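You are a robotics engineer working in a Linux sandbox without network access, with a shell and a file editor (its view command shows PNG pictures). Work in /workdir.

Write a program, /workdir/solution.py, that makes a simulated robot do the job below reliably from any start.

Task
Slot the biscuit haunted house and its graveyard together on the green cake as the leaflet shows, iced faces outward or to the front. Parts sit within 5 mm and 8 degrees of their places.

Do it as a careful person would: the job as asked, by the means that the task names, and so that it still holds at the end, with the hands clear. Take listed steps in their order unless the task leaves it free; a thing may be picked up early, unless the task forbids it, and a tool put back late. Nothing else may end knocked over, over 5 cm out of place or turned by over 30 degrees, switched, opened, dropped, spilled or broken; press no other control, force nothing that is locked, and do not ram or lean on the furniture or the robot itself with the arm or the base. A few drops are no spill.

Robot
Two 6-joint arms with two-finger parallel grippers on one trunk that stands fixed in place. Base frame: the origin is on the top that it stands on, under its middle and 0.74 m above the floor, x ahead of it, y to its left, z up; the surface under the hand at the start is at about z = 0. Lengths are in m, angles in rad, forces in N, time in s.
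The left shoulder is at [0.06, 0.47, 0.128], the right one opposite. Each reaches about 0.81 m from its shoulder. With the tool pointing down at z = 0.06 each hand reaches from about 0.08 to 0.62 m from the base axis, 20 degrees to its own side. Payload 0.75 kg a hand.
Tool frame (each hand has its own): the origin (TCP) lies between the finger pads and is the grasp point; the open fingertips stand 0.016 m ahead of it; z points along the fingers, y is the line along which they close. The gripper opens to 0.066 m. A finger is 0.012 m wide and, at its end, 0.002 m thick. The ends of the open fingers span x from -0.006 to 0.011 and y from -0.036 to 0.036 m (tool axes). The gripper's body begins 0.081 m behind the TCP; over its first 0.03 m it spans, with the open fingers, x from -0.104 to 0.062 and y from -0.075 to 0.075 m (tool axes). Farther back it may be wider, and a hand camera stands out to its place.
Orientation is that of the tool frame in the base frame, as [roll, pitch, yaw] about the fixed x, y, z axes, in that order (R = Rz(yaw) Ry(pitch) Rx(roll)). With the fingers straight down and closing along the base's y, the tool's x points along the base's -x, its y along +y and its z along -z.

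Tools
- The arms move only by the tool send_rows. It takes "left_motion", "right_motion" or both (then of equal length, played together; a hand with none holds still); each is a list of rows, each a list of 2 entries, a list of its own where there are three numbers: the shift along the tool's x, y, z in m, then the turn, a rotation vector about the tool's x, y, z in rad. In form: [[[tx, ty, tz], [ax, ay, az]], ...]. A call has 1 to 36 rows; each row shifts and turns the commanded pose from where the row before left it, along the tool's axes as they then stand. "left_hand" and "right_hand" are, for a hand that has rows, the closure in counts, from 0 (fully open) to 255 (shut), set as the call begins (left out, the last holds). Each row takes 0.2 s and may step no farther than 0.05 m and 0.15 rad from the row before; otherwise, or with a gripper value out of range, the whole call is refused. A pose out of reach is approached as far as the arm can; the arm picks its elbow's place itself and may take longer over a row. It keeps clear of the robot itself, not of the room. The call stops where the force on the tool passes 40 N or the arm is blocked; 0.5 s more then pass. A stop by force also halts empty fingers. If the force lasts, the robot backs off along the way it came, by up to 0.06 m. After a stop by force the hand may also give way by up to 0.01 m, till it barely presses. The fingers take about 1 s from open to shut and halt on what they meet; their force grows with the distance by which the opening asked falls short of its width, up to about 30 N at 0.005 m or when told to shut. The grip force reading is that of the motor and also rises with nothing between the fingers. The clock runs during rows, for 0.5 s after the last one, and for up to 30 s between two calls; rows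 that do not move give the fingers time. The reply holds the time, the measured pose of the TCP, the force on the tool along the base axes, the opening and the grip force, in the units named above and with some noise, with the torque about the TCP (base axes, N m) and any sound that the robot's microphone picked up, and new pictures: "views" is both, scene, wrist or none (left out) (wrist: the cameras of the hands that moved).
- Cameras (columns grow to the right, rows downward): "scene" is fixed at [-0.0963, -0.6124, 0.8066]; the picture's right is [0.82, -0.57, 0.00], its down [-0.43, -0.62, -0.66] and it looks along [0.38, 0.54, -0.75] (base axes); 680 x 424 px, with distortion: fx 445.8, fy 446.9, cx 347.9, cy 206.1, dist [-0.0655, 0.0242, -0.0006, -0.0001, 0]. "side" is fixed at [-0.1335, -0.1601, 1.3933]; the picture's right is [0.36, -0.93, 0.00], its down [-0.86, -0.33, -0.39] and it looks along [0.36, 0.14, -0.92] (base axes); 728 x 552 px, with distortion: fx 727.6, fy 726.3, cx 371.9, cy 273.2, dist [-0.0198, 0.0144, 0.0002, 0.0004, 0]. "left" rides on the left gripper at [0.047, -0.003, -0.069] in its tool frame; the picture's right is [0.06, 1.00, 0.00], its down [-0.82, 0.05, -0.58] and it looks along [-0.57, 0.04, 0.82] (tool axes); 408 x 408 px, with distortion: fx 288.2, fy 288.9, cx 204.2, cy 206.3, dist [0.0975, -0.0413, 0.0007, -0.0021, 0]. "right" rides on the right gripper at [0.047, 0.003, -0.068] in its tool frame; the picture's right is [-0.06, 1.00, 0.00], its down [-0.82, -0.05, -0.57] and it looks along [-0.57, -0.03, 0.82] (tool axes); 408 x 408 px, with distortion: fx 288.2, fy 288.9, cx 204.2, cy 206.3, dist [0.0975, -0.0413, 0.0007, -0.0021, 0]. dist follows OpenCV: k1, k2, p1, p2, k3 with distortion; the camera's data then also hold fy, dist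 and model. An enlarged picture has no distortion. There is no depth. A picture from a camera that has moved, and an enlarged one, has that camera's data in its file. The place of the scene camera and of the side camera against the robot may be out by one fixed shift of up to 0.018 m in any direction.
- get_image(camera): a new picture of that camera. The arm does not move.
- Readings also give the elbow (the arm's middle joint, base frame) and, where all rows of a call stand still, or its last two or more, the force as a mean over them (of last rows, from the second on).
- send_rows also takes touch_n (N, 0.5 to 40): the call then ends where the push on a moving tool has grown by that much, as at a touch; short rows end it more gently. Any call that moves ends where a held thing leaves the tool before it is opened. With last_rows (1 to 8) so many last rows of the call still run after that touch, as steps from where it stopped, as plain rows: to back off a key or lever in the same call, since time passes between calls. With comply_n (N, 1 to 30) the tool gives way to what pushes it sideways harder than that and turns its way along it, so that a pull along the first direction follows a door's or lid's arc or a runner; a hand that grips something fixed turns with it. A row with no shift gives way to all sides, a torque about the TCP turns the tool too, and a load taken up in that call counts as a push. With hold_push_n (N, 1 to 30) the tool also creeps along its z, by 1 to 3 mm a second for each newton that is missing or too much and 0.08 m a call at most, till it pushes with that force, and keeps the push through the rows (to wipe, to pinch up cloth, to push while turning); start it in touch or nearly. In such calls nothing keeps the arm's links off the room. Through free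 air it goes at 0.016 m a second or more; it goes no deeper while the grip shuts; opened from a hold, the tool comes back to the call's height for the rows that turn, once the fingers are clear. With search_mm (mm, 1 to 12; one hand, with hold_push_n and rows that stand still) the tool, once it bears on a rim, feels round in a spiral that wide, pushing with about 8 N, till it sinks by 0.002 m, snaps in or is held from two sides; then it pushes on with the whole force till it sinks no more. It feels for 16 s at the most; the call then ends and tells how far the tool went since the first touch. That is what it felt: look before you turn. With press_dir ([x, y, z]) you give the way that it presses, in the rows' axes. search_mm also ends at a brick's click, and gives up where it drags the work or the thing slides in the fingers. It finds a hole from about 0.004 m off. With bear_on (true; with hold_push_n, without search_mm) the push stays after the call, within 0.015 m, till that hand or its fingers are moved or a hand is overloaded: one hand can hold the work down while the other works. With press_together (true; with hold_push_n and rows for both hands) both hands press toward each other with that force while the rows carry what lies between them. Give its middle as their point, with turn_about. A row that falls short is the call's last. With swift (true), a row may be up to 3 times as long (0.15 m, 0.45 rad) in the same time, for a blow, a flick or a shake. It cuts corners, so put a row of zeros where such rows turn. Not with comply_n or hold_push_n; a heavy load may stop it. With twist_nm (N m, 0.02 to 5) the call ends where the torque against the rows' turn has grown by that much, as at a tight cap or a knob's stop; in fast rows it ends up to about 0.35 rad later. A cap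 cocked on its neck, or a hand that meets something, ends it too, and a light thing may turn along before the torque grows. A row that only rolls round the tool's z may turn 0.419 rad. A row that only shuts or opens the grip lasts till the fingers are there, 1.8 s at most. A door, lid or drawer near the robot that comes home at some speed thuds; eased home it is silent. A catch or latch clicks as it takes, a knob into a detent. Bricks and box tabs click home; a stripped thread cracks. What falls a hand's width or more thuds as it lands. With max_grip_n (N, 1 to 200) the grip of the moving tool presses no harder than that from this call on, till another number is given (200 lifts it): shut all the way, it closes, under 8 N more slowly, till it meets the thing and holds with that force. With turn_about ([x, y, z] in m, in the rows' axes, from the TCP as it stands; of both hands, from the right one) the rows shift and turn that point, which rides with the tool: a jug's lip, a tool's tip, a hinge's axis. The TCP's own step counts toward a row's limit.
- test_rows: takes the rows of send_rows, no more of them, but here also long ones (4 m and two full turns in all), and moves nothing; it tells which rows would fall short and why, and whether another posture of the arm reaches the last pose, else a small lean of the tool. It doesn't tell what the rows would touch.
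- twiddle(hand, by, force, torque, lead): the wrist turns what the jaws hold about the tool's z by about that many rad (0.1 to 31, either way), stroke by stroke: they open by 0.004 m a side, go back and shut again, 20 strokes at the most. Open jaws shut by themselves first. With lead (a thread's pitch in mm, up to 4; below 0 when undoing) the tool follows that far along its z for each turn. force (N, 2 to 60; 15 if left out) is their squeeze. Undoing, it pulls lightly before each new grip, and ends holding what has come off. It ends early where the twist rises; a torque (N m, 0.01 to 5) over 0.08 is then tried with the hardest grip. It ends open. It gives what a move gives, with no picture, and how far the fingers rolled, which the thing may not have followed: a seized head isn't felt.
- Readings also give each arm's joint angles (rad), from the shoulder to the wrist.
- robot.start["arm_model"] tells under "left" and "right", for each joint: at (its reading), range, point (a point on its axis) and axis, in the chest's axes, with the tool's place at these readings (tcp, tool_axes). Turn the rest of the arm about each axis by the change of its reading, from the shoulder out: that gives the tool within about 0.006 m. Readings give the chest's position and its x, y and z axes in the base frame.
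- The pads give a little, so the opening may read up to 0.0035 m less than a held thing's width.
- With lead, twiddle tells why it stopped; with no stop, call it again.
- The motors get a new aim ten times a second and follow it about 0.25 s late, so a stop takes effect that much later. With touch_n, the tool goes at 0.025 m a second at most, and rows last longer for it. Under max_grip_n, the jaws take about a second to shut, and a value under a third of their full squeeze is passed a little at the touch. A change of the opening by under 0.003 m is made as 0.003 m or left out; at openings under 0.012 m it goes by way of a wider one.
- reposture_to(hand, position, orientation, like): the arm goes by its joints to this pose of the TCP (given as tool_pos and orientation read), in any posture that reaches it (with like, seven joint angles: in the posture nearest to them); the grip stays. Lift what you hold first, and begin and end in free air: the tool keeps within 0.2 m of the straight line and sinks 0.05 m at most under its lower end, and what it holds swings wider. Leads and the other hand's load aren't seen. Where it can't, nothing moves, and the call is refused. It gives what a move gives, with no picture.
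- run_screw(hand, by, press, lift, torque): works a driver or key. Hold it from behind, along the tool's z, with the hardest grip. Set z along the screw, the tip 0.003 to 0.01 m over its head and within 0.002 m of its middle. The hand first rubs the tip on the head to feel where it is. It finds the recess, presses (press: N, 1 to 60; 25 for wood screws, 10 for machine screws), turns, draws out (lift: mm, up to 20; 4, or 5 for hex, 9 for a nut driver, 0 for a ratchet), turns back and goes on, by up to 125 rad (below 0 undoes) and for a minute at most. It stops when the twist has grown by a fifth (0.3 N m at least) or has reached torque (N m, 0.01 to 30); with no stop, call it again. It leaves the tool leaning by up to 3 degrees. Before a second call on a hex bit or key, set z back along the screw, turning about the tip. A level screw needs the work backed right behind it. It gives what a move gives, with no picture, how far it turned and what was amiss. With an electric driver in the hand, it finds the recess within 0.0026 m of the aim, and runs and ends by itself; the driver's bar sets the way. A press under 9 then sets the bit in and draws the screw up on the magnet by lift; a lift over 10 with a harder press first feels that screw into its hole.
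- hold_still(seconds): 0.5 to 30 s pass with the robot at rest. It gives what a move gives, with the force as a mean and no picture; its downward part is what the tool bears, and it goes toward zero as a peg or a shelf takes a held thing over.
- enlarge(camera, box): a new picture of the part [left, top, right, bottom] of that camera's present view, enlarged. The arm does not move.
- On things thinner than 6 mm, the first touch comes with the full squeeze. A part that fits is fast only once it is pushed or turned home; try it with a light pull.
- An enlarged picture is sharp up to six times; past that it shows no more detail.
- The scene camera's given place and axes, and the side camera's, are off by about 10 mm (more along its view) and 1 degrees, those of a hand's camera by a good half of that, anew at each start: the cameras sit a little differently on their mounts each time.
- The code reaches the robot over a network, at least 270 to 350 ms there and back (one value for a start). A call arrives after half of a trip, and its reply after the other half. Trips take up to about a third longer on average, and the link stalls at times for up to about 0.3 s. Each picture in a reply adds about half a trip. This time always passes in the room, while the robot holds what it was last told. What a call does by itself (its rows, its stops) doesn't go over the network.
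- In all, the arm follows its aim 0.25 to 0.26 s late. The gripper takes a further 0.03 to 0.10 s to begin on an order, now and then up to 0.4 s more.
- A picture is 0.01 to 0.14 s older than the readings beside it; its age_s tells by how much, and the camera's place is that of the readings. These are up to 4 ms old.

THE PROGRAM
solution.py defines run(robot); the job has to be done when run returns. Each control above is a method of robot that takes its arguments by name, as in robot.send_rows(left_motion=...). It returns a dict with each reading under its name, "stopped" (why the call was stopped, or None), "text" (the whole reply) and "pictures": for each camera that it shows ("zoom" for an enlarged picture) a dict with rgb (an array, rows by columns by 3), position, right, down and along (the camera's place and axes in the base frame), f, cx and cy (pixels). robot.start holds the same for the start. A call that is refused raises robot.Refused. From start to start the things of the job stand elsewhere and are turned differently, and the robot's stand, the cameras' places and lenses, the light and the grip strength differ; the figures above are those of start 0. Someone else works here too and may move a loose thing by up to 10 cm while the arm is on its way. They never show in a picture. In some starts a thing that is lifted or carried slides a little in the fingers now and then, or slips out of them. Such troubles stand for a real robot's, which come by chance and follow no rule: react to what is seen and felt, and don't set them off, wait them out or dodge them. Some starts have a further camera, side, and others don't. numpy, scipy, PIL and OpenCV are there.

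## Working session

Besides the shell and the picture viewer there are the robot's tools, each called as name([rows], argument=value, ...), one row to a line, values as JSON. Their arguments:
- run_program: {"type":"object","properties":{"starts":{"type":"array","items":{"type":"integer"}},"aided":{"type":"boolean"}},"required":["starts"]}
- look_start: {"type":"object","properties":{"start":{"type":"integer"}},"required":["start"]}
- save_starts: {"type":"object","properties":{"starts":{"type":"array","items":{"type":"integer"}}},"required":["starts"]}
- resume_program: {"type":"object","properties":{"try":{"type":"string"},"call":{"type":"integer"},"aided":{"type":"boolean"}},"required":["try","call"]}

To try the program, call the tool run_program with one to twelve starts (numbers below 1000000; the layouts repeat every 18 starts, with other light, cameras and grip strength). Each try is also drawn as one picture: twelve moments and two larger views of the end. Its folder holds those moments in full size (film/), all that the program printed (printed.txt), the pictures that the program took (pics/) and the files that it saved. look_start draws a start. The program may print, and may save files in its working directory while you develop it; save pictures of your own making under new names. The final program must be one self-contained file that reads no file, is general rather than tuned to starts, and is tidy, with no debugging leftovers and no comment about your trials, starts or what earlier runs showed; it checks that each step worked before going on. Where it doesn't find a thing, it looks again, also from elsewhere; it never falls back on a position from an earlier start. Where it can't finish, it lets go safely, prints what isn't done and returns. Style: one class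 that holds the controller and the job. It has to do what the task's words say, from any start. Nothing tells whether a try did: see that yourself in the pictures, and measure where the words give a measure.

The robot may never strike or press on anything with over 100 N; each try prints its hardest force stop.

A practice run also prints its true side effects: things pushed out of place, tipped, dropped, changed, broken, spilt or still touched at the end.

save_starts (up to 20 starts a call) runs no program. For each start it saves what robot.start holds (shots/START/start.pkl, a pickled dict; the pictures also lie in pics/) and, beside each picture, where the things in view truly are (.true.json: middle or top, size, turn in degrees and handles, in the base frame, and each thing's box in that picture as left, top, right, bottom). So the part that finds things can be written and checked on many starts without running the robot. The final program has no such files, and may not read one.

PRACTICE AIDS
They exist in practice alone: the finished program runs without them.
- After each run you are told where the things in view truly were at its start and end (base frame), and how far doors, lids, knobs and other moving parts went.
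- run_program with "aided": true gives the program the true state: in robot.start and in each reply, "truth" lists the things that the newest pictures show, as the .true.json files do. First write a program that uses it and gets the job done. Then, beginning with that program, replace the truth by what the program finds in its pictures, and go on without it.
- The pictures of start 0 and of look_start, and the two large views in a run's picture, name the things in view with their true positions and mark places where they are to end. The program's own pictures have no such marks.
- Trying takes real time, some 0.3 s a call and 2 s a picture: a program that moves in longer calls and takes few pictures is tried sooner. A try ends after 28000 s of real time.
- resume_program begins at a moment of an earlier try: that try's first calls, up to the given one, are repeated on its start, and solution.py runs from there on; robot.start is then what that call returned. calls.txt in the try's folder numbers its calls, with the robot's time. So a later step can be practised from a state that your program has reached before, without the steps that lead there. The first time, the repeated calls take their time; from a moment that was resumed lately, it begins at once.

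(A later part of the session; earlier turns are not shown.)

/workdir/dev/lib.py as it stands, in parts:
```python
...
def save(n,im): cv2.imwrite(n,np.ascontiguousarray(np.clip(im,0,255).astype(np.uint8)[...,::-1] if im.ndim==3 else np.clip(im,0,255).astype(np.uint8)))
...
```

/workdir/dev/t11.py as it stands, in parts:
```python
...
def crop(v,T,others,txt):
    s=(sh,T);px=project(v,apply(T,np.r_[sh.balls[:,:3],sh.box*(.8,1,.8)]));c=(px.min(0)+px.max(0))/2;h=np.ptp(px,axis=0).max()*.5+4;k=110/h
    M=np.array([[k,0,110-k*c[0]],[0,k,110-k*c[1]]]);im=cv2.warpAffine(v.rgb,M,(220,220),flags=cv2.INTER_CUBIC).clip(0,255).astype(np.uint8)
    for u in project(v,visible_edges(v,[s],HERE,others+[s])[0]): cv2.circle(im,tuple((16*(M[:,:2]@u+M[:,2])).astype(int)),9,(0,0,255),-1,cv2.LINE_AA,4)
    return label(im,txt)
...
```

```bash
cd /workdir/dev; cat src/d_kit.py | cut -c1-170
```

```text
# ---------------------------------------------------------------- the kit (mm)
# The cake's frame lies on its top, in the middle of the house: x to the back, y to the left.
# A rack's lies on the table, under its gable. A part's lies at its foot: y up, z out of the icing.

CAKE_TOP = 21.5 * MM
CAKE_MIDDLE = np.array([-40, -45, 0]) * MM
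SLOTS = [(50, 0, 7.6, 60.6), (-50, 0, 7.6, 60.6), (0, 48, 50.6, 7.6), (0, -48, 50.6, 7.6),
         (12, -145, 7.6, 36.6), (-70, -107, 7.6, 24.6), (-70, -167, 7.6, 24.6), (-122, -140, 7.6, 24.6),
         (-92, 55, 7.6, 24.6), (-134, 63, 7.6, 44.6), (-134, -63, 7.6, 44.6)]
PEG_HOLE = (-94, -50)
RACK_RIM = np.array([13, 0, 19.5]) * MM
UPRIGHT = pose(R=np.array([-Y, Z, -X]).T)


def cake_shape():
    """The cake. Its outline, slots and hole are chamfered; a path of low stones lies on it."""
    edges = []
    for z, back, slopes, crease in ((-1.5, 0, (45, 90), 1.0), (0, 1.5, (0, 45), 0.0)):
        outline = rectangle(back - 150, 70 - back, back - 200, 110 - back, 12 - back)
        edges.append(rim(outline, z, slopes, 12, 0.3 * crease))
        edges.append(rim(circle(*PEG_HOLE, 4.5 + back, 10)[::-1], z, slopes, crease=crease))
        for x, y, deep, wide in SLOTS:
            a, b = deep / 2 + back, wide / 2 + back
            edges.append(rim(rectangle(x - a, x + a, y - b, y + b)[::-1], z, slopes, crease=crease))
    for k in range(4):
        for radius, z, slopes in ((7.3, 1, (0, 50)), (8.2, 0, (180, 50))):
            edges.append(rim(circle(-68 - 22 * k, 3 if k % 2 else -3, radius, 12), z, slopes, crease=0))
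    return prism(rectangle(-150, 70, -200, 110, 12), -CAKE_TOP / MM, 0, np.vstack(edges))


def rack_shape():
    outline = rectangle(-242, 22, -120, 120, 9)
    return prism(outline, 0, 22, rim(outline, 22, (0, 90), 12, crease=0.2, contour=0.6))


def biscuit(half):
    """A biscuit's shape, with its balls, its area and its centre of mass."""
    outline = mirrored(half)
    shape = prism(outline, -3.5, 3.5, np.vstack([rim(outline, 3.2, (0, 90), 2.5, crease=0.2),
                                                 rim(outline, -3.2, (180, 90), 2.5, crease=0.2)]))
    points = np.vstack([outline, along(outline, 14)[0]]) * MM
    shape.balls = np.c_[points, np.zeros(len(points)), np.full(len(points), 3.5 * MM)]
    shape.marks, shape.foot = shape.balls[:, :3], outline[outline[:, 1] == 0, 0].max() * MM
    moments = cv2.moments(outline.astype(np.float32))
    shape.area, shape.centre = moments["m00"] * MM ** 2, moments["m01"] / moments["m00"] * MM * Y
    return shape


def pumpkin():
    """A ribbed body with a peg and a stem. Its fixed edges are the rings at their ends."""
    body = [(15.5 * math.cos(a), 28 + 12 * math.sin(a)) for a in np.arange(-75, 76, 15) * DEG]
    shape = biscuit([(3, 0), (4, 1), *body, (2.3, 40), (1.9, 45)])
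    shape.box[:, 2], shape.round, shape.centre = (-22 * MM, 22 * MM), True, 28 * MM * Y
    rings = np.vstack([rim(circle(0, 0, radius, 10), height, slopes, crease=crease)
                       for radius, height, slopes, crease in
                       ((3.2, 0, (180, 135), 0.2), (4, 1, (135, 90), 0), (4, 16.4, (90, 170), 1),
                        (2.3, 39.8, (90, 0), 1), (1.9, 45, (0, 90), 0.2))])
    shape.edges = np.c_[(rings[:, :12].reshape(-1, 3) @ about(X, 90 * DEG)).reshape(-1, 12), rings[:, 12:]]
    shape.stalks = np.array([(4, y) for y in np.arange(2, 16, 1.5)] + [(2.2, 41), (2.1, 42.5), (2, 44)]) * MM
    shape.radii = np.array([15.5, 12, 15.5]) * MM
    shape.balls = np.array([(0, 4, 0, 5), (0, 12, 0, 5), (0, 28, 0, 16), (0, 43, 0, 2)]) * MM
    shape.marks = np.array([(x, y, z) for radius, y in ((4, 0), (4, 4), (4, 8), (4, 12), (16, 28))
                            for x, z in circle(0, 0, radius + 1, 6)] + [(0, 46, 0)]) * MM
    return shape


CAKE, RACK = cake_shape(), rack_shape()
GABLE = biscuit([(30, 0), (30, 16), (55, 16), (55, 64), (59.5, 66.2), (76.5, 80.3), (73, 84.3), (68.6, 83.4),
                 (61.8, 77.3), (5.4, 144.5), (4, 142.5), (4, 129.5)])
BRANCHES = np.array([(25, 0), (14, 30), (27, 42), (42, 44), (40, 53), (26, 54), (32, 74), (23, 76), (14, 57), (12, 86)])
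SHAPES = {
    "plain gable": GABLE,
    "house front": GABLE,
    "side wall": biscuit([(25, 0), (25, 16), (45.5, 16), (45.5, 82)]),
    "bat": biscuit([(44, 0), (46, 2), (46, 10), (54.6, 10), (54.6, 2), (56, 0), (64, 0), (64, 34), (52, 40),
                    (66, 56), (36.5, 68), (22.5, 54), (10.5, 52), (9, 70), (4, 62)]),
    "roof": biscuit([(43, 0), (45.3, 3), (45.3, 8), (55, 8), (55, 3), (57.2, 0), (68, 0), (68, 93)]),
    "split tree": biscuit([(18, 0), (18, 16), *(BRANCHES + (0, 16)), (6.2, 102), (4.2, 98.5), (4.1, 51.8)]),
    "pointed tree": biscuit([(4.1, 36), (4.2, 2.8), (6.1, 0), *BRANCHES, (0, 98)]),
    "gravestone": biscuit([(12, 0), (12, 16), (16, 16), (16, 42), (14, 50), (8, 56), (0, 58)]),
    "ghost": biscuit([(12, 0), (12, 16), (18, 16), (14, 36), (22, 46), (13, 50), (12, 62), (6, 68), (0, 70)]),
    "fence": biscuit([(22, 0), (22, 16), (31, 16), (31, 42), (24.8, 51), (18.5, 42), (18.5, 33), (6.2, 33),
                      (6.2, 42), (0, 51)]),
    "pumpkin": pumpkin(),
}
SEATS = {
    "left": [("house front", 0, 0), ("split tree", -75, 60), ("pointed tree", -75, -60),
             ("side wall", -150, 62), ("side wall", -150, -62), ("gravestone", -220, 96.4),
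             ("gravestone", -220, 34.4), ("gravestone", -220, -27.6), ("ghost", -220, -91.6)],
    "right": [("plain gable", 0, 0), ("roof", -55, 0), ("roof", -110, 0), ("bat", -165, 0),
              ("fence", -220, 85), ("fence", -220, -8)],
}


def standing(x, y, z=-16, yaw=0, lean=0):
    """The pose of a part with its foot here; at no yaw its icing faces the front."""
    return flat_pose(x * MM, y * MM, z * MM, yaw * DEG) @ UPRIGHT @ spin(X, -lean * DEG)


def place(kind, poses, clear=55, mouth=16, skew=0, steeper=0, on=()):
    """Where a part goes: equally good poses, the lifts (mm) at which it is clear of all and at
    which it begins to engage, the yaw with which it comes down, how much steeper than it will
    lie it is set on its notches, and the kinds that carry it."""
    release = pose(1.3 * MM * Z * bool(steeper)) @ turned_at(np.array([0, 8, 3.5]) * MM, spin(X, steeper * DEG))
    return Record(kind=kind, poses=poses, clear=clear * MM, mouth=mouth * MM, skew=skew * DEG, on=on, release=release)


GABLES = ("plain gable", "house front")
LEAFLET = [
    place("plain gable", [standing(50, 0)], clear=45),
    place("house front", [standing(-50, 0)], clear=45),
    place("side wall", [standing(0, 48, yaw=-90)], clear=115, skew=32),
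    place("side wall", [standing(0, -48, yaw=90)], clear=115, skew=32),
    place("bat", [standing(0, 0, 103.5, yaw) for yaw in (90, -90)], mouth=25, on=GABLES),
    place("roof", [standing(0, 69.6, 57.4, -90, 40)], clear=40, mouth=10, steeper=30, on=GABLES),
    place("roof", [standing(0, -69.6, 57.4, 90, 40)], clear=40, mouth=10, steeper=30, on=GABLES),
    place("split tree", [standing(12, -145)]),
    place("pointed tree", [standing(12, -145, 0, yaw) for yaw in (90, -90)], 110, 86, on=("split tree",)),
    place("gravestone", [standing(-70, -107)]),
    place("gravestone", [standing(-70, -167)]),
    place("gravestone", [standing(-122, -140)]),
    place("pumpkin", [standing(*PEG_HOLE, yaw=yaw) for yaw in range(0, 360, 20)], clear=75),
    place("ghost", [standing(-92, 55)]),
    place("fence", [standing(-134, 63)]),
    place("fence", [standing(-134, -63)]),
]

# What the arms keep away from, in the cake's frame: the table, the walls of its corner, the
# leaning leaflet and the other things on the right.
ROOM = [(block(-600, 400, -1200, 600, -150, -21.5), HERE), (block(-800, 400, 498, 700, -50, 900), HERE),
        (block(320, 500, -1200, 600, -50, 900), HERE),
        (prism(np.array([(98, -22), (320, -22), (320, 255), (262, 255)]), -215, 310), spin(X, 90 * DEG)),
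        (block(30, 110, -660, -570, -22, 165), HERE), (block(-78, 0, -690, -612, -22, 110), HERE),
        (block(-170, 400, -1200, -685, -22, 110), HERE)]
RACK_ZONES = {"left": block(-250, 180, 150, 460, -22, 135), "right": block(-270, 200, -560, -220, -22, 135)}
```

```bash
cd /workdir/runs/070_start440006; python - <<'E'
from PIL import Image
a=Image.open('pics/468_left.png').convert('RGB').resize((612,612))
b=Image.open('film/11_1200s.png').convert('RGB');print(b.size)
c=Image.open('film/09_928s.png').convert('RGB')
W,H=b.size
box=(int(W*.42),int(H*.5),int(W*.72),int(H*.9))
b2=b.crop(box).resize((734,612),Image.LANCZOS)
o=Image.new('RGB',(1346,612));o.paste(a,(0,0));o.paste(b2,(612,0));o.save('/tmp/a.png')
E
```

```text
(640, 400)
```

View /tmp/a.png

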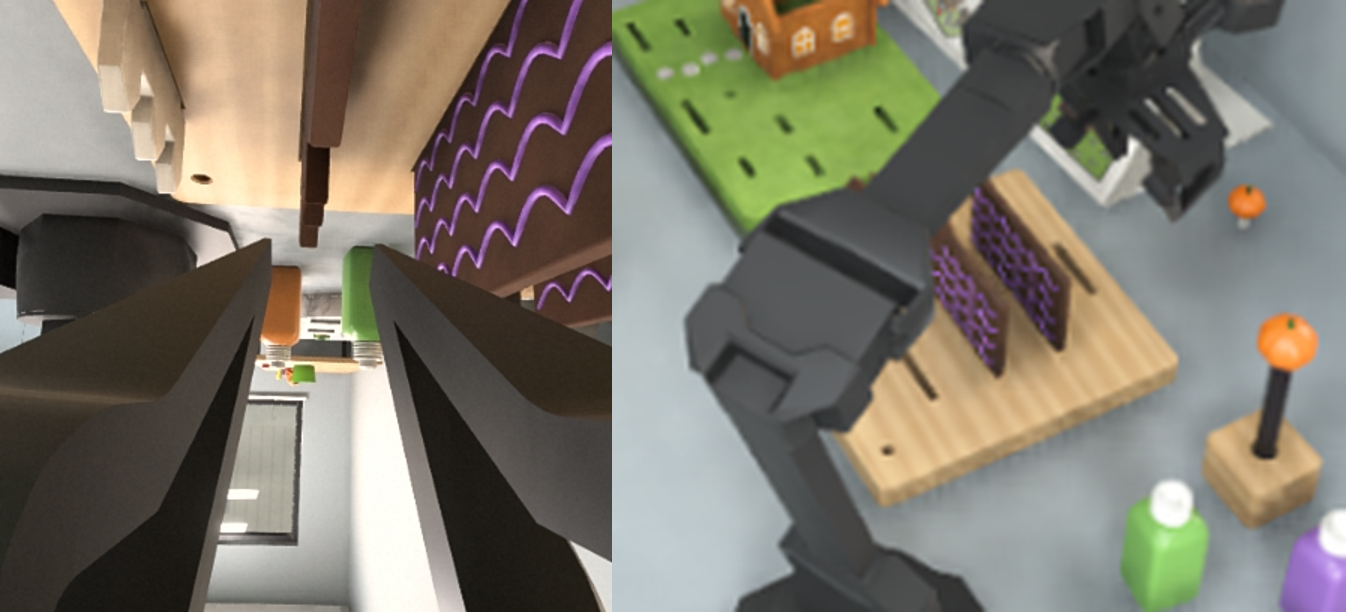

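```bash
cd /workdir/dev; cat probe_head.py; grep -n "def send" -A42 src/m_motion.py | tail -28; grep -n "def follow" -A52 src/m_motion.py; grep -n -E "^(RUN_UP|PINCH|GENTLE|SURE|WIDE|CRAMPED)" src/*.py; awk '$1>=446 && $1<=453' /workdir/runs/064_start126014/read.txt
```

```text
import numpy as np
def run(robot):
    S=[[[0,0,0],[0,0,0]]]
    def show(tag,r):
        print(tag.ljust(26),'t %.1f'%r['time'],*['%s %.1f/%.1f'%(x,r[x+'_finger_gap']*1e3,r[x+'_grasp_force']) for x in('left','right')],r.get('stopped'))
    def go(side,hand=None,lim=None,n=1):
        k={side+'_motion':S*n}
        if hand is not None: k[side+'_hand']=hand
        if lim is not None: k['max_grip_n']=lim
        r=robot.send_rows(**k); show(f'{side} {hand} lim {lim}',r); return r
    show('start',robot.start)
114-            self.note("stop", arm.name, stop[:60], [(each.gap * 1e3, each.squeeze) for each in self.arms]) if stop else 0
115-            if any(each.load for each in self.arms) and not self.feel_load(*self.arms):
116-                raise Slipped("it has slipped out of the fingers")
117-            row = re.search(r"row (\d+).*left the tool", stop)
118-            if row and alarms:
119-                return self.send(arm, steps[first + int(row[1]):] + steps[-1:], alarms - 1)
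120-            if stop:
121-                raise RuntimeError(f"the {arm.name} arm stopped: {stop}")
122-
123-    def follow(self, arm, path, **options):
124-        """Moves through joint angles, leading each joint by its sag and friction, then lets the
125-        aim rest where the joints hold still. What is missed corrects the reckoned aim."""
126-        aims, way, before = [], np.zeros(6), arm.joints
127-        for q in path:
128-            sag, friction = give(q)
129-            way = np.where(abs(q - before) > 1e-5, np.sign(q - before), way)
130-            aims.append(q + sag + way * friction)
131-            before = q
132-        declined = self.declined(arm, aims) if len(path) > 4 else None
133-        if declined is not None:
134-            arm.barred.append(declined)
135-            raise RuntimeError(f"the {arm.name} arm cannot reach there")
136-        self.send(arm, aims + [aims[-1]] * 2 + [path[-1] + sag], **options)
137-        arm.aim = arm.aim - 0.6 * (path[-1] - arm.joints)
138-
139-    def slide(self, arm, *goals, step=0.015):
140-        """Moves the tool in straight lines through some poses."""
141-        path, start = [], self.tool(arm)
123:    def follow(self, arm, path, **options):
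124-        """Moves through joint angles, leading each joint by its sag and friction, then lets the
125-        aim rest where the joints hold still. What is missed corrects the reckoned aim."""
126-        aims, way, before = [], np.zeros(6), arm.joints
127-        for q in path:
128-            sag, friction = give(q)
129-            way = np.where(abs(q - before) > 1e-5, np.sign(q - before), way)
130-            aims.append(q + sag + way * friction)
131-            before = q
132-        declined = self.declined(arm, aims) if len(path) > 4 else None
133-        if declined is not None:
134-            arm.barred.append(declined)
135-            raise RuntimeError(f"the {arm.name} arm cannot reach there")
136-        self.send(arm, aims + [aims[-1]] * 2 + [path[-1] + sag], **options)
137-        arm.aim = arm.aim - 0.6 * (path[-1] - arm.joints)
138-
139-    def slide(self, arm, *goals, step=0.015):
140-        """Moves the tool in straight lines through some poses."""
141-        path, start = [], self.tool(arm)
142-        for goal in goals:
143-            far, turned = apart(start, goal)
144-            count = 1 + int(1.8 * max(far / step, turned / (6 * step)))
145-            path += [self.joints(arm, blend(start, goal, t)) for t in eased(count)]
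146-            start = goal
147-        if abs(np.diff([arm.joints] + path, axis=0)).max() > 0.5:
148-            raise RuntimeError(f"the {arm.name} arm cannot go straight there")
149-        needed = abs(path - arm.joints).max(axis=0) > 0.0015
150-        self.follow(arm, np.where(needed, path, arm.joints))
151-
152-    def settle(self, arm, goal, frame, within, tries=8):
153-        """Nudges the fewest joints, again and again, till a frame that rides with the tool is at
154-        its goal within so many mm along, and mrad about, its axes."""
155-        scale = np.array(within) * MM
156-        for attempt in range(tries + 1):
157-            F = self.tool(arm) @ frame
158-            miss = untwist(invert(F) @ goal @ frame) / scale
159-            if abs(miss).max() < 1 + 0.1 * attempt or attempt == tries:
160-                self.note("settled", arm.name, attempt, miss * within)
161-                return
162-            J = np.kron(np.eye(2), F[:3, :3].T) @ jacobian(arm.joints + arm.errors[:6], frame[:3, 3]) / scale[:, None]
163-            A = J * JOINT_SETS[:, None]
164-            nudges = np.linalg.solve(A.swapaxes(1, 2) @ A + 400 * np.eye(6), (miss @ A)[..., None])[..., 0]
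165-            risk = JOINT_SETS @ (((J * NUDGE_NOISE) ** 2).sum(axis=0) + 1e-3)
166-            self.follow(arm, [arm.joints + nudges[np.argmin(length(miss - nudges @ J.T) ** 2 + risk)]])
167-
168-    def ask_fingers(self, arm, gap, force=200):
169-        self.send(arm, [arm.aim], max_grip_n=force, **{arm.name + "_hand": int(round(255 * (1 - gap / WIDE_OPEN)))})
170-
171-    def set_fingers(self, arm, gap):
172-        if abs(gap - arm.gap) > 3 * MM:
173-            self.ask_fingers(arm, gap)
174-
175-    # ------------------------------------------------------------ arms: keeping clear
src/e_hand.py:5:PINCH = np.array([4.5, 0, 14]) * MM
src/e_hand.py:6:WIDE_OPEN = 66 * MM
src/e_hand.py:7:RUN_UP, PINCH_STROKE = 10.4 * MM, 4.3 * MM
src/e_hand.py:8:GENTLE_GRIP, SURE_GRIP = 4, 1.4
src/e_hand.py:11:CRAMPED = 148 * MM
446 l 4 - 21.3/0.0 65.5/0.0 1.279 0.969 0.717 0.281 0.778 -0.468 [6.3, -18.4, 0.8]
447 l 1 215 10.1/0.0 65.5/0.0 1.279 0.97 0.716 0.281 0.785 -0.468 [-2.7, 9.7, -3.7]
448 l 1 233 5.7/4.5 65.5/0.1 1.279 0.97 0.716 0.281 0.785 -0.468 [-0.2, 1.6, -0.2]
449 l 2 - 5.7/3.9 65.5/0.1 1.279 0.969 0.716 0.281 0.785 -0.468 [-0.5, 4.4, 1.0]
451 l 10 - 4.4/0.1 65.5/0.0 1.281 0.958 0.654 0.255 0.848 -0.435 [-5.7, 20.0, -3.4]
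```

```bash
cd /workdir/dev; cat src/p_job.py | cut -c1-150; cat src/e_hand.py | cut -c1-150
```

```text
    # ------------------------------------------------------------ planning

    def opening(self, part, leaving=False):
        """How wide the fingers stand when they go in on a part, or when they leave it."""
        return (44 if part.shape.round else 14 if leaving else 21.5) * MM

    def goals(self, place):
        """The poses that a place stands for, moved along with the parts that carry it."""
        carriers = [part for part in self.parts if part.kind in place.on]
        goals = [self.cake @ T for T in place.poses]
        if not carriers:
            return goals
        seat = place.poses[0][2, 3] * Y + 0.03 * Y
        meant = np.array([apply(self.cake @ part.place.poses[0], seat) for part in carriers])
        found = np.array([apply(part.pose, seat) for part in carriers])
        yaw = 0.0
        if len(carriers) == 2:
            yaw = np.cross(unit(meant[1] - meant[0]), unit(found[1] - found[0]))[2]
        motion = pose((found - meant).mean(axis=0)) @ turned_at(meant.mean(axis=0), spin(Z, yaw))
        return [motion @ T for T in goals]

    def above(self, arm, place, goal, lift):
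        """A part's pose on its way down. Till shortly before it engages, a side wall is skewed
        toward the arm and shifted inward, so that both its ends come down between the gables."""
        skew = place.skew * (lift > place.mouth + 6 * MM)
        inward = pose(-45 * MM * math.sin(skew) * Z)
        return shifted(goal @ inward @ spin(Y, -arm.side * skew) @ place.release, lift * Z)

    def taking_cost(self, arm, part, grips, cost):
        T, out = part.pose @ grips, way_out(part.shape, grips)
        stages = [T, drawn_back(T, out), drawn_back(T, out / 2), shifted(T, 0.05 * Z)]
        return self.strain(arm, stages, cost + leverage(part.shape, part.pose, grips), self.opening(part),
                           self.surroundings(part))

    def putting_cost(self, arm, part, place, goal, grips, cost, least=2 * MM):
        T, out = goal @ place.release @ grips, way_out(part.shape, grips)
        stages = [T, drawn_back(T, out), drawn_back(T, out / 2)]
        stages += [self.above(arm, place, goal, lift) @ grips
                   for lift in np.linspace(place.clear, place.mouth + 8 * MM, 3)]
        cost = cost + leverage(part.shape, goal @ place.release, grips)
        return self.strain(arm, stages, cost, self.opening(part, True), self.surroundings(part), least)

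    def plan_handover(self, part, giver, first, first_cost, second, second_cost):
        """The best grips for both hands, and a pose of the part at which both can hold it."""
        taker, gap, best = self.other(giver), max(self.opening(part), 22 * MM), Record(cost=np.inf)
        a, b = [self.random.permutation(np.argsort(cost)[:min(1500, np.isfinite(cost).sum())])[:250]
                for cost in (first_cost, second_cost)]
        a, b = [index.ravel() for index in np.meshgrid(a, b)]
        cosine = (first[a, :3, 2] * second[b, :3, 2]).sum(axis=1)
        cost = first_cost[a] + second_cost[b] + short_of(cosine, -0.5, 0.5)
        order = np.argsort(np.where(cosine < 0.4, cost, np.inf))[:min(6000, (cosine < 0.4).sum())]
        a, b, cost = a[order], b[order], cost[order]
        room = room_of(moved_balls(invert(first[a]) @ second[b], hand_balls(gap)), hand_solids(HERE, gap), 0.015)
        cost = np.where(room > 4 * MM, cost + short_of(room, 12 * MM, 5 * MM), np.inf)
        solids, count = self.surroundings(part), 300
        for k in np.argsort(cost)[:min(12, np.isfinite(cost).sum())]:
            if cost[k] > best.cost:
                break
            A, B = first[a[k]], second[b[k]]
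            down = unit(A[:3, 2] + B[:3, 2])
            across = unit(A[:3, 2] - B[:3, 2]) * -giver.side
            level = pose(R=np.array([np.cross(across, -down), across, -down])) @ pose(-part.shape.centre)
            yaw, roll = self.random.uniform(-1, 1, (2, count)) * [[1.2], [0.7]]
            spots = self.random.uniform((0.16, -0.15, 0.1), (0.38, 0.15, 0.3), (count, 3))
            T = pose(spots) @ spin(Z, yaw) @ spin(X, roll) @ level
            total = cost[k] + (leverage(part.shape, T, A) + leverage(part.shape, T, B)) / 2 + 3 * T[:, 2, 3]
            total[room_of(moved_balls(T, part.shape.balls), solids) < 0.03] = np.inf
            for arm, G in ((giver, A), (taker, B)):
                stages = [T @ G, drawn_back(T @ G, way_out(part.shape, G))]
                total = self.strain(arm, stages, total, gap, solids, 12 * MM)
            for n in np.argsort(total)[:4]:
                body = self.body(giver, self.joints(giver, T[n] @ A), gap)
                if total[n] < best.cost and self.room(taker, self.joints(taker, T[n] @ B)[None], body, gap)[0] > 4 * MM:
                    best = Record(cost=total[n], arm=giver, grip=A, meeting=T[n], second=B)
        best.cost += HANDOVER_COST
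        return best

    def plan(self, part, place):
        """The cheapest way to take a part to a place: an arm and its grip, and either the goal, or
        a meeting with the other hand and that hand's grip. The other hand puts it in its place, or
        else holds it for the first to take anew."""
        grips, quality = random_grips(part.shape, self.random)
        holder = self.holder(part)
        if holder:
            firsts = [(holder, holder.grip[None], np.zeros(1))]
        else:
            firsts = [(arm, grips, self.taking_cost(arm, part, grips, quality)) for arm in self.arms]
        firsts = [first for first in firsts if np.isfinite(first[2]).any()]
        best, goals = Record(cost=np.inf, meeting=None), self.goals(place)

        def putting(arm):
            return np.min([self.putting_cost(arm, part, place, goal, grips, quality) for goal in goals], axis=0)

        for arm, first, cost in firsts:
            for k, goal in enumerate(goals):
                total = self.putting_cost(arm, part, place, goal, first, cost, -1.5 * MM if holder else 2 * MM)
                if total.min() < best.cost:
                    best = Record(cost=total.min(), arm=arm, grip=first[total.argmin()], meeting=None, goal=k)
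        for arm, first, cost in firsts:
            if best.cost > cost.min() + HANDOVER_COST + 2:
                last = putting(self.other(arm))
                best = min(best, self.plan_handover(part, arm, first, cost, grips, last), key=lambda plan: plan.cost)
        for arm, first, cost in firsts:
            if not np.isfinite(best.cost):
                last = putting(arm)
                cosine = grips[:, :3, 2] @ grips[last.argmin(), :3, 2]
                relay = quality + short_of(-cosine, 0.3, 0.3) + last.min() + HANDOVER_COST
                best = self.plan_handover(part, arm, first, cost, grips, np.where(cosine < 0.1, relay, np.inf))
        return best

    def best_plan(self, part, place):
        """Plans are drawn at random, so a dear one is drawn again a few times."""
        best = self.plan(part, place)
        for enough in (4, 7, 12, 20):
            if best.cost > enough:
                best = min(best, self.plan(part, place), key=lambda plan: plan.cost)
        return best


# ---------------------------------------------------------------- the robot's own shape (mm)

PINCH = np.array([4.5, 0, 14]) * MM
WIDE_OPEN = 66 * MM
RUN_UP, PINCH_STROKE = 10.4 * MM, 4.3 * MM
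GENTLE_GRIP, SURE_GRIP = 4, 1.4
SWING_LIMIT = 1.2e-4
HANDOVER_COST = 5
CRAMPED = 148 * MM
HAND_BLOCKS = [block(-22, 23, -76, 76, -101, -70), block(22, 65, -12, 12, -93, -70),
               block(-112, -39, -28, 28, -140, -92), block(-39, 33, -32, 32, -230, -84)]
FINGER_BLOCKS = [block(-2, 11, 0, 4, 12, 17.5), block(-4, 13, 0, 8, 3, 12), block(-9, 15, 1, 13, -8, 3),
                 block(-15, 19, 2, 20, -26, -8), block(-26, 28, 2, 26, -72, -26)]
UPPER_BLOCKS = [block(-22, 22, -25, 25, 0, 315), block(-10, 90, -35, 35, 270, 330)]
FOREARM_BLOCKS = [block(-22, 22, -25, 25, 0, 150), block(-32, 32, -36, 36, 150, 310)]
PEDESTAL = [(prism(rectangle(-101, 101, -90, 90, 61), -128, -48), HERE)]
TURRET = [(block(-30, 30, -56, 56, -48, 7), HERE)]
POLE = [(prism(circle(5, 0, 55), 0, 75), HERE), (block(-25, 25, -25, 25, 0, 700), pose(0.02 * X) @ spin(Y, -0.32)),
        (block(-190, -50, -70, 70, 590, 740), HERE)]
MIRROR = np.diag([1.0, -1.0, 1.0, 1.0])

HAND_BALLS = np.vstack([balls_of(b, size, 5) for b, size in zip(HAND_BLOCKS, (27, 23, 26, 36))])
JUTTING_BALLS = np.vstack([balls_of(b, 27) for b in HAND_BLOCKS[:3]])
FINGER_BALLS = np.vstack([balls_of(b, size) for b, size in zip(FINGER_BLOCKS, (4.5, 8, 12, 17, 23))])
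UPPER_BALLS = np.vstack([balls_of(b, size, 2) for b, size in zip(UPPER_BLOCKS, (45, 33))])[3:]
FOREARM_BALLS = np.vstack([balls_of(b, size, 3) for b, size in zip(FOREARM_BLOCKS, (45, 55))])
GUARD_FINGER = np.array([(3, -2, 7, 16), (0, 2, -25, 27), (20, 18, -48, 17), (-16, 16, -45, 19)]) * MM
GUARD_HAND = np.array([(14, 72, -77, 10), (-16, 77, -73, 6), (51, 0, -83, 19), (-85, 0, -101, 33),
                       (0, 45, -88, 18), (0, 0, -120, 36), (0, 0, -180, 36)]) * MM


def finger_poses(gap):
    return [side @ pose(gap / 2 * Y) for side in (HERE, MIRROR)]


def finger_solids(T, gap):
    return [(b, T @ F) for b in FINGER_BLOCKS for F in finger_poses(gap)]


def hand_solids(T, gap):
    return [(b, T) for b in HAND_BLOCKS] + finger_solids(T, gap)


def hand_balls(gap):
    return np.vstack([HAND_BALLS] + [moved_balls(F, FINGER_BALLS) for F in finger_poses(gap)])


def guard_balls(gap):
    """The hand as the robot takes it when it keeps clear of itself."""
    half = np.vstack([GUARD_HAND, moved_balls(pose(gap / 2 * Y), GUARD_FINGER)])
    return np.vstack([half, moved_balls(MIRROR, half)])


def random_grips(shape, random):
    """Tool poses, in a part's frame, that pinch its faces from all sides, and the cost of each."""
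    count = 1500 if shape.round else 24000
    widest = 1.3 * SWING_LIMIT / shape.area
    points = random.uniform(*np.clip(shape.box, (-widest, 0, 0), (widest, 1, 0)), (count, 3))
    base = spin(X, 90 * DEG) @ spin(Z, math.pi * random.integers(0, 2, count)) @ pose(-PINCH)
    grips = spin(Z, random.uniform(-math.pi, math.pi, count)) @ base
    if shape.round:
        grips = pose(shape.centre) @ spin(Y, random.uniform(0, 2 * math.pi, count)) @ grips @ pose(3 * MM * Z)
        return grips, np.zeros(count)
    grips = pose(points) @ grips
    pad = apply(grips, PINCH + np.array([(0, 0, 0), (-6, 0, 2), (6, 0, 2)]) * MM)
    depth = -from_outline(shape, pad)
    keep = (depth[:, 0] > 3.5 * MM) & (depth.min(axis=1) > 0)
    grips, depth = grips[keep][:12000], depth[keep][:12000]
    keep = room_of(moved_balls(grips, HAND_BALLS), [(shape, HERE)], 5 * MM) > 2 * MM
    cost = short_of(depth, np.array([12, 9, 9]) * MM, 4 * MM).mean(axis=1) + (way_out(shape, grips) / 0.08) ** 2
    return grips[keep], cost[keep]


def way_out(shape, grips):
    """How far the tool has to draw back till its fingers are clear of the part."""
    local = apply(invert(grips), shape.balls[:, :3])
    deep = np.where(abs(local[..., 0]) < 35 * MM, shape.balls[:, 3] - local[..., 2], 0)
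    return deep.max(axis=-1) + 32 * MM


def drawn_back(T, distance):
    return T @ pose(-np.multiply.outer(distance, Z))


def squared(grip):
    """The nearest grip in which the fingers lie flat on a biscuit's faces."""
    y, z = Z * np.sign(grip[2, 1]), unit(grip[:3, 2] * (1, 1, 0))
    return pose(apply(grip, PINCH) * (1, 1, 0), np.array([np.cross(y, z), y, z]).T) @ pose(-PINCH)


def lever(shape, T, grips):
    """The way from the pinch to the centre of mass, for a part at this pose."""
    return (T[..., :3, :3] @ (shape.centre - apply(grips, PINCH))[..., None])[..., 0]


def swing(shape, T, grips):
    """How hard a part's weight turns it between the fingers; at one, a light pinch still holds."""
    torque = np.cross(lever(shape, T, grips), Z) * shape.area
    return abs((torque * (T @ grips)[..., :3, 1]).sum(axis=-1)) / SWING_LIMIT


def leverage(shape, T, grips):
    """The cost of a part's weight twisting it in the fingers."""
    arm, turning = lever(shape, T, grips), swing(shape, T, grips)
    cost = turning ** 2 + short_of(1.1, turning, 0.1) + (length(arm[..., :2]) / 0.05) ** 2
    return np.where(turning < 1.8, cost + short_of(-arm[..., 2], 0.01, 0.03), np.inf)
```

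```bash
cd /workdir/dev; cat > /workdir/solution.py <<'E'
import numpy as np
def run(robot):
    r=robot.start
    print(r['text'][:1500])
    for c in ('left','scene'):
        robot.get_image(camera=c)
    for k in range(3):
        r=robot.hold_still(seconds=1.0)
        print(r['time'],r['left_finger_gap'],r['left_grasp_force'],r['left_tool_pos'])
    robot.get_image(camera='left')
E
```

```text
(no output)
```

resume_program(try="070_start440006", call=428)

```text
start 440006: the program ran to its end; ended at 984 s after 6 calls; force stops 0; side effects: hh bat is still touched; picture: runs/071_start440006/film.png
truly, at the start (base frame, m): gingerbread house front middle [0.424, 0.461, 0.078], turned -89.0 degrees; gingerbread side wall middle [0.273, 0.521, 0.047], turned -89.0 degrees; gingerbread side wall middle [0.275, 0.397, 0.047], turned -89.0 degrees; split tree biscuit middle [0.348, 0.52, 0.057], turned -89.0 degrees; pointed tree biscuit middle [0.35, 0.4, 0.055], turned -89.0 degrees; ghost biscuit middle [0.205, 0.366, 0.041], turned -89.0 degrees; gravestone biscuit middle [0.203, 0.554, 0.035], turned -89.0 degrees; gravestone biscuit middle [0.203, 0.492, 0.035], turned -89.0 degrees; gravestone biscuit middle [0.204, 0.43, 0.035], turned -89.0 degrees; plain gingerbread gable middle [0.388, -0.229, 0.078], turned -91.0 degrees; bat biscuit middle [0.223, -0.226, 0.041], turned -91.0 degrees; roof biscuit middle [0.278, -0.227, 0.053], turned -91.0 degrees; roof biscuit middle [0.333, -0.228, 0.053], turned -91.0 degrees; sugar pumpkin middle [0.553, -0.242, 0.023], turned -162.0 degrees; fence biscuit middle [0.17, -0.139, 0.032], turned -91.0 degrees; fence biscuit middle [0.168, -0.232, 0.032], turned -91.0 degrees
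truly, at the end (base frame, m): gingerbread house front middle [0.28, 0.145, 0.078], turned -90.0 degrees; gingerbread side wall middle [0.33, 0.097, 0.047], turned 0.0 degrees; gingerbread side wall middle [0.33, 0.193, 0.047], turned -180.0 degrees; split tree biscuit middle [0.348, 0.52, 0.057], turned -89.0 degrees; pointed tree biscuit middle [0.35, 0.4, 0.055], turned -89.0 degrees; ghost biscuit middle [0.205, 0.366, 0.041], turned -89.0 degrees; gravestone biscuit middle [0.203, 0.554, 0.035], turned -89.0 degrees; gravestone biscuit middle [0.203, 0.492, 0.035], turned -89.0 degrees; gravestone biscuit middle [0.204, 0.43, 0.035], turned -89.0 degrees; plain gingerbread gable middle [0.38, 0.145, 0.078], turned -90.0 degrees; bat biscuit middle [0.225, -0.226, 0.092], turned -91.0 degrees; roof biscuit middle [0.278, -0.227, 0.053], turned -91.0 degrees; roof biscuit middle [0.333, -0.228, 0.053], turned -91.0 degrees; sugar pumpkin middle [0.553, -0.242, 0.023], turned -162.0 degrees; fence biscuit middle [0.17, -0.139, 0.032], turned -91.0 degrees; fence biscuit middle [0.168, -0.232, 0.032], turned -91.0 degrees
time: 976.9
left_tool_pos: [0.2266, -0.2199, 0.1169]
left_orientation: [3.124, 0.743, 1.548]
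left_force: [1.8, -5.5, 0.2]
left_ft_torque: [0.19, 0.13, -0.1]
left_finger_gap: 0.0068
left_grasp_force: 6.0
left_joint angles: [1.279, 0.955, 0.0, 0.579, 0.246, 0.901, -0.389]
left_elbow: [0.1401, 0.2029, 0.2529]
right_tool_pos: [0.3452, -0.3572, 0.2583]
right_orientation: [3.119, 0.237, 3.133]
right_force: [2.5, 1.4, 0.9]
right_ft_torque: [-0.08, 0.05, -0.02]
right_finger_gap: 0.066
right_grasp_force: 0.0
right_joint angles: [0.428, -0.319, 0.0, 1.82, -0.079, 1.415, 0.435]
right_elbow: [0.026, -0.486, 0.4321]
left joints allow a turn about the tool's z of: [2.618, -3.316]
chest position: [0.0001, 0.0001, 0.1279]
chest axes: [[1.0, 0.0, 0.0], [0.0, 1.0, 0.0], [0.0, 0.0, 1.0]]
979.6 0.0068 6.4 [0.2266, -0.22, 0.1174]
981.5 0.0068 5.4 [0.2266, -0.22, 0.1175]
983.3 0.0068 5.7 [0.2265, -0.2201, 0.1179]
```

```bash
cd /workdir/runs/071_start440006; ls pics; python - <<'E'
from PIL import Image
import glob
fs=sorted(glob.glob('pics/*_left.png'));sc=sorted(glob.glob('pics/*_scene.png'))
a=Image.open(fs[-1]).convert('RGB').resize((612,612))
b=Image.open(sc[-1]).convert('RGB');W,H=b.size
b2=b.crop((int(W*.4),int(H*.4),int(W*.72),int(H*.85))).resize((697,612),Image.LANCZOS)
o=Image.new('RGB',(1309,612));o.paste(a,(0,0));o.paste(b2,(612,0));o.save('/tmp/a.png')
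E
```

```text
479_left.json
479_left.png
480_scene.json
480_scene.png
484_left.json
484_left.png
```

View /tmp/a.png

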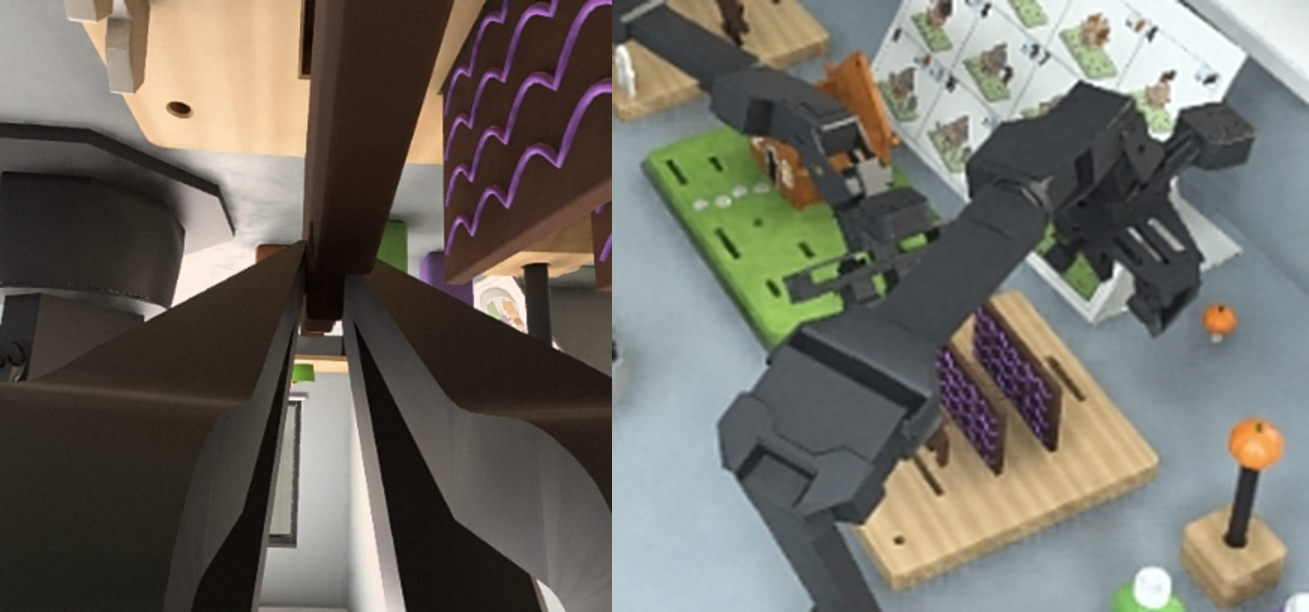

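```bash
cd /workdir/runs; grep -h "closed bat\|plan bat" 06[1-4]_*/log.txt | cut -c1-110 | tail -70
```

```text
379 plan bat 3.809 right  [ 6.48 54.27  0.  ] [-0.87 -0.5   0.  ]
393 closed bat 10.4 5.9 3.5
427 plan bat 8.365 right handover [ 1.41 51.37  0.  ] [-0.55 -0.83  0.  ]
457 closed bat 10.4 6.1 3.0
498 closed bat 10.4 5.5 2.8
501 plan bat 0.398 left  [-7.38 28.28  0.  ] [ 0.77 -0.64  0.  ]
400 plan bat 4.492 left  [-12.71  42.56   0.  ] [ 0.88 -0.47  0.  ]
444 closed bat 11.2 6.8 1.4
458 closed bat 10.2 5.9 4.0
464 plan bat 3.533 right  [16.57 43.1   0.  ] [-0.77 -0.64  0.  ]
482 closed bat 5.9 3.5
382 plan bat 8.215 right handover [-2.01 50.09  0.  ] [ 0.57 -0.82  0.  ]
395 closed bat 6.0 3.1
424 closed bat 5.5 3.2
427 plan bat 0.405 left  [ 8.31 30.41  0.  ] [-0.89 -0.45  0.  ]
386 plan bat 3.369 right  [12.79 44.07  0.  ] [-0.79 -0.61  0.  ]
399 closed bat 6.5 3.7
360 plan bat 4.378 left  [-13.33  42.13   0.  ] [ 0.88 -0.47  0.  ]
376 closed bat 5.9 4.0
396 plan bat 3.97 right  [-14.62  45.51   0.  ] [ 0.76 -0.66  0.  ]
413 closed bat 5.7 4.1
382 plan bat 1.209 left  [-2.74 46.05  0.  ] [ 0.6 -0.8  0. ]
400 closed bat 5.9 2.8
422 plan bat 2.843 left  [-3.67 52.59  0.  ] [ 0.71 -0.71  0.  ]
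438 closed bat 6.0 3.2
354 plan bat 0.81 left  [-2.18 45.26  0.  ] [ 0.58 -0.82  0.  ]
373 closed bat 5.9 2.6
415 plan bat 2.457 right  [ 2.51 54.66  0.  ] [-0.71 -0.7   0.  ]
430 closed bat 5.8 4.1
420 plan bat 1.093 left  [-1.87 52.86  0.  ] [ 0.59 -0.81  0.  ]
442 closed bat 5.8 3.3
383 plan bat 8.415 right handover [11.2  40.57  0.  ] [-0.36 -0.93  0.  ]
397 closed bat 5.9 2.9
447 closed bat 5.6 3.7
450 plan bat 0.623 left  [-12.26  40.35   0.  ] [ 0.89 -0.46  0.  ]
363 plan bat 4.746 left  [-18.1   42.94   0.  ] [ 0.87 -0.49  0.  ]
397 closed bat 5.8 4.8
372 plan bat 0.962 left  [-1.98 45.95  0.  ] [ 0.53 -0.85  0.  ]
392 closed bat 6.0 2.6
422 plan bat 2.984 left  [-2.24 52.16  0.  ] [ 0.69 -0.72  0.  ]
449 closed bat 5.7 3.9
458 plan bat 2.633 left  [-3.78 54.71  0.  ] [ 0.73 -0.69  0.  ]
472 closed bat 6.0 3.7
418 plan bat 3.427 right  [15.7  41.65  0.  ] [-0.75 -0.66  0.  ]
434 closed bat 5.9 3.8
356 plan bat 8.474 right handover [-10.02  35.71   0.  ] [ 0.29 -0.96  0.  ]
373 closed bat 5.6 4.3
402 closed bat 5.6 2.2
405 plan bat 0.548 left  [11.45 38.72  0.  ] [-0.93 -0.36  0.  ]
458 plan bat 2.26 right  [ 0.39 54.62  0.  ] [-0.69 -0.72  0.  ]
473 closed bat 5.9 3.7
413 plan bat 1.447 left  [-2.77 52.08  0.  ] [ 0.6 -0.8  0. ]
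435 closed bat 6.0 3.8
360 plan bat 8.403 right handover [ 1.34 52.71  0.  ] [-0.5  -0.87  0.  ]
372 closed bat 6.1 3.4
403 closed bat 5.4 2.2
406 plan bat 0.361 left  [-8.02 31.52  0.  ] [ 0.86 -0.51  0.  ]
421 plan bat 1.063 left  [-1.75 53.44  0.  ] [ 0.64 -0.77  0.  ]
438 closed bat 5.8 4.0
395 plan bat 3.688 right  [-14.69  44.51   0.  ] [ 0.72 -0.7   0.  ]
418 closed bat 6.3 1.9
364 plan bat 2.821 right  [-0.28 54.67  0.  ] [ 0.67 -0.75  0.  ]
376 closed bat 6.1 3.2
446 plan bat 4.227 left  [-5.25 55.41  0.  ] [ 0.89 -0.46  0.  ]
465 closed bat 5.9 3.8
408 plan bat 8.395 right handover [ 9.2  39.69  0.  ] [-0.48 -0.88  0.  ]
419 closed bat 6.0 2.5
447 closed bat 6.0 1.6
455 closed bat 6.0 1.7
458 plan bat 0.568 left  [-11.7   39.51   0.  ] [ 0.94 -0.34  0.  ]
```

resume_program(try="070_start440006", call=430)

```text
start 440006: the program ran to its end; ended at 987 s after 6 calls; force stops 0; side effects: none; picture: runs/072_start440006/film.png
truly, at the start (base frame, m): gingerbread house front middle [0.424, 0.461, 0.078], turned -89.0 degrees; gingerbread side wall middle [0.273, 0.521, 0.047], turned -89.0 degrees; gingerbread side wall middle [0.275, 0.397, 0.047], turned -89.0 degrees; split tree biscuit middle [0.348, 0.52, 0.057], turned -89.0 degrees; pointed tree biscuit middle [0.35, 0.4, 0.055], turned -89.0 degrees; ghost biscuit middle [0.205, 0.366, 0.041], turned -89.0 degrees; gravestone biscuit middle [0.203, 0.554, 0.035], turned -89.0 degrees; gravestone biscuit middle [0.203, 0.492, 0.035], turned -89.0 degrees; gravestone biscuit middle [0.204, 0.43, 0.035], turned -89.0 degrees; plain gingerbread gable middle [0.388, -0.229, 0.078], turned -91.0 degrees; bat biscuit middle [0.223, -0.226, 0.041], turned -91.0 degrees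; roof biscuit middle [0.278, -0.227, 0.053], turned -91.0 degrees; roof biscuit middle [0.333, -0.228, 0.053], turned -91.0 degrees; sugar pumpkin middle [0.553, -0.242, 0.023], turned -162.0 degrees; fence biscuit middle [0.17, -0.139, 0.032], turned -91.0 degrees; fence biscuit middle [0.168, -0.232, 0.032], turned -91.0 degrees
truly, at the end (base frame, m): gingerbread house front middle [0.28, 0.145, 0.078], turned -90.0 degrees; gingerbread side wall middle [0.33, 0.097, 0.047], turned 0.0 degrees; gingerbread side wall middle [0.33, 0.193, 0.047], turned -180.0 degrees; split tree biscuit middle [0.348, 0.52, 0.057], turned -89.0 degrees; pointed tree biscuit middle [0.35, 0.4, 0.055], turned -89.0 degrees; ghost biscuit middle [0.205, 0.366, 0.041], turned -89.0 degrees; gravestone biscuit middle [0.203, 0.554, 0.035], turned -89.0 degrees; gravestone biscuit middle [0.203, 0.492, 0.035], turned -89.0 degrees; gravestone biscuit middle [0.204, 0.43, 0.035], turned -89.0 degrees; plain gingerbread gable middle [0.38, 0.145, 0.078], turned -90.0 degrees; bat biscuit middle [0.26, -0.16, 0.09], turned -77.0 degrees; roof biscuit middle [0.278, -0.227, 0.053], turned -91.0 degrees; roof biscuit middle [0.333, -0.228, 0.053], turned -91.0 degrees; sugar pumpkin middle [0.553, -0.242, 0.023], turned -162.0 degrees; fence biscuit middle [0.17, -0.139, 0.032], turned -91.0 degrees; fence biscuit middle [0.168, -0.232, 0.032], turned -91.0 degrees
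time: 980.2
left_tool_pos: [0.2707, -0.1646, 0.2183]
left_orientation: [3.105, 0.757, 1.883]
left_force: [-1.9, 6.7, -2.9]
left_ft_torque: [-0.29, -0.02, -0.07]
left_finger_gap: 0.0071
left_grasp_force: 0.0
left_joint angles: [1.262, 0.675, 0.0, 0.768, -0.047, 0.942, 0.028]
left_elbow: [0.1311, 0.2469, 0.3249]
right_tool_pos: [0.3451, -0.3573, 0.2584]
right_orientation: [3.117, 0.237, 3.133]
right_force: [-1.6, -1.3, -2.7]
right_ft_torque: [0.15, -0.27, 0.02]
right_finger_gap: 0.066
right_grasp_force: 0.0
right_joint angles: [0.428, -0.319, 0.0, 1.82, -0.079, 1.415, 0.435]
right_elbow: [0.026, -0.486, 0.4321]
left joints allow a turn about the tool's z of: [2.967, -2.967]
chest position: [0.0001, 0.0001, 0.1279]
chest axes: [[1.0, 0.0, 0.0], [0.0, 1.0, 0.0], [0.0, 0.0, 1.0]]
stopped in row 7 (left hand): the held thing left the tool; the commanded pose is now the measured one
982.9 0.0071 0.1 [0.2705, -0.1647, 0.2186]
984.8 0.0071 0.1 [0.2704, -0.1648, 0.2188]
986.6 0.0071 0.0 [0.2702, -0.1648, 0.2186]
```

```bash
cd /workdir/dev; cat > probe2.py <<'E'
import numpy as np
from scipy.spatial.transform import Rotation as Rot
def run(robot):
    S=[[[0,0,0],[0,0,0]]]
    last=[robot.start]
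    def show(tag,r):
        last[0]=r
        print(tag.ljust(22),'t %.1f'%r['time'],'left %.1f/%.1f'%(r['left_finger_gap']*1e3,r['left_grasp_force']),np.round(np.array(r['left_tool_pos'])*1e3),r.get('stopped'))
    def move(d,n,tag='move',**k):
        R=Rot.from_euler('xyz',last[0]['left_orientation']).as_matrix()
        rows=[[(R.T@np.array(d)/n).tolist(),[0,0,0]]]*n
        show(tag,robot.send_rows(left_motion=rows,**k))
    def go(hand=None,lim=None,n=1):
        k={'left_motion':S*n}
        if hand is not None: k['left_hand']=hand
        if lim is not None: k['max_grip_n']=lim
        show(f'{hand} lim {lim}',robot.send_rows(**k))
    show('start',robot.start)
E
cat probe2.py > /workdir/solution.py; cat >> /workdir/solution.py <<'E'
    move((0,0.0,0.05),4)
    move((0.03,0.05,0.06),4)
    for k in range(3):
        move((0.05,0.15,0.03),5)
        move((-0.05,-0.15,-0.03),5)
E
```

```text
(no output)
```

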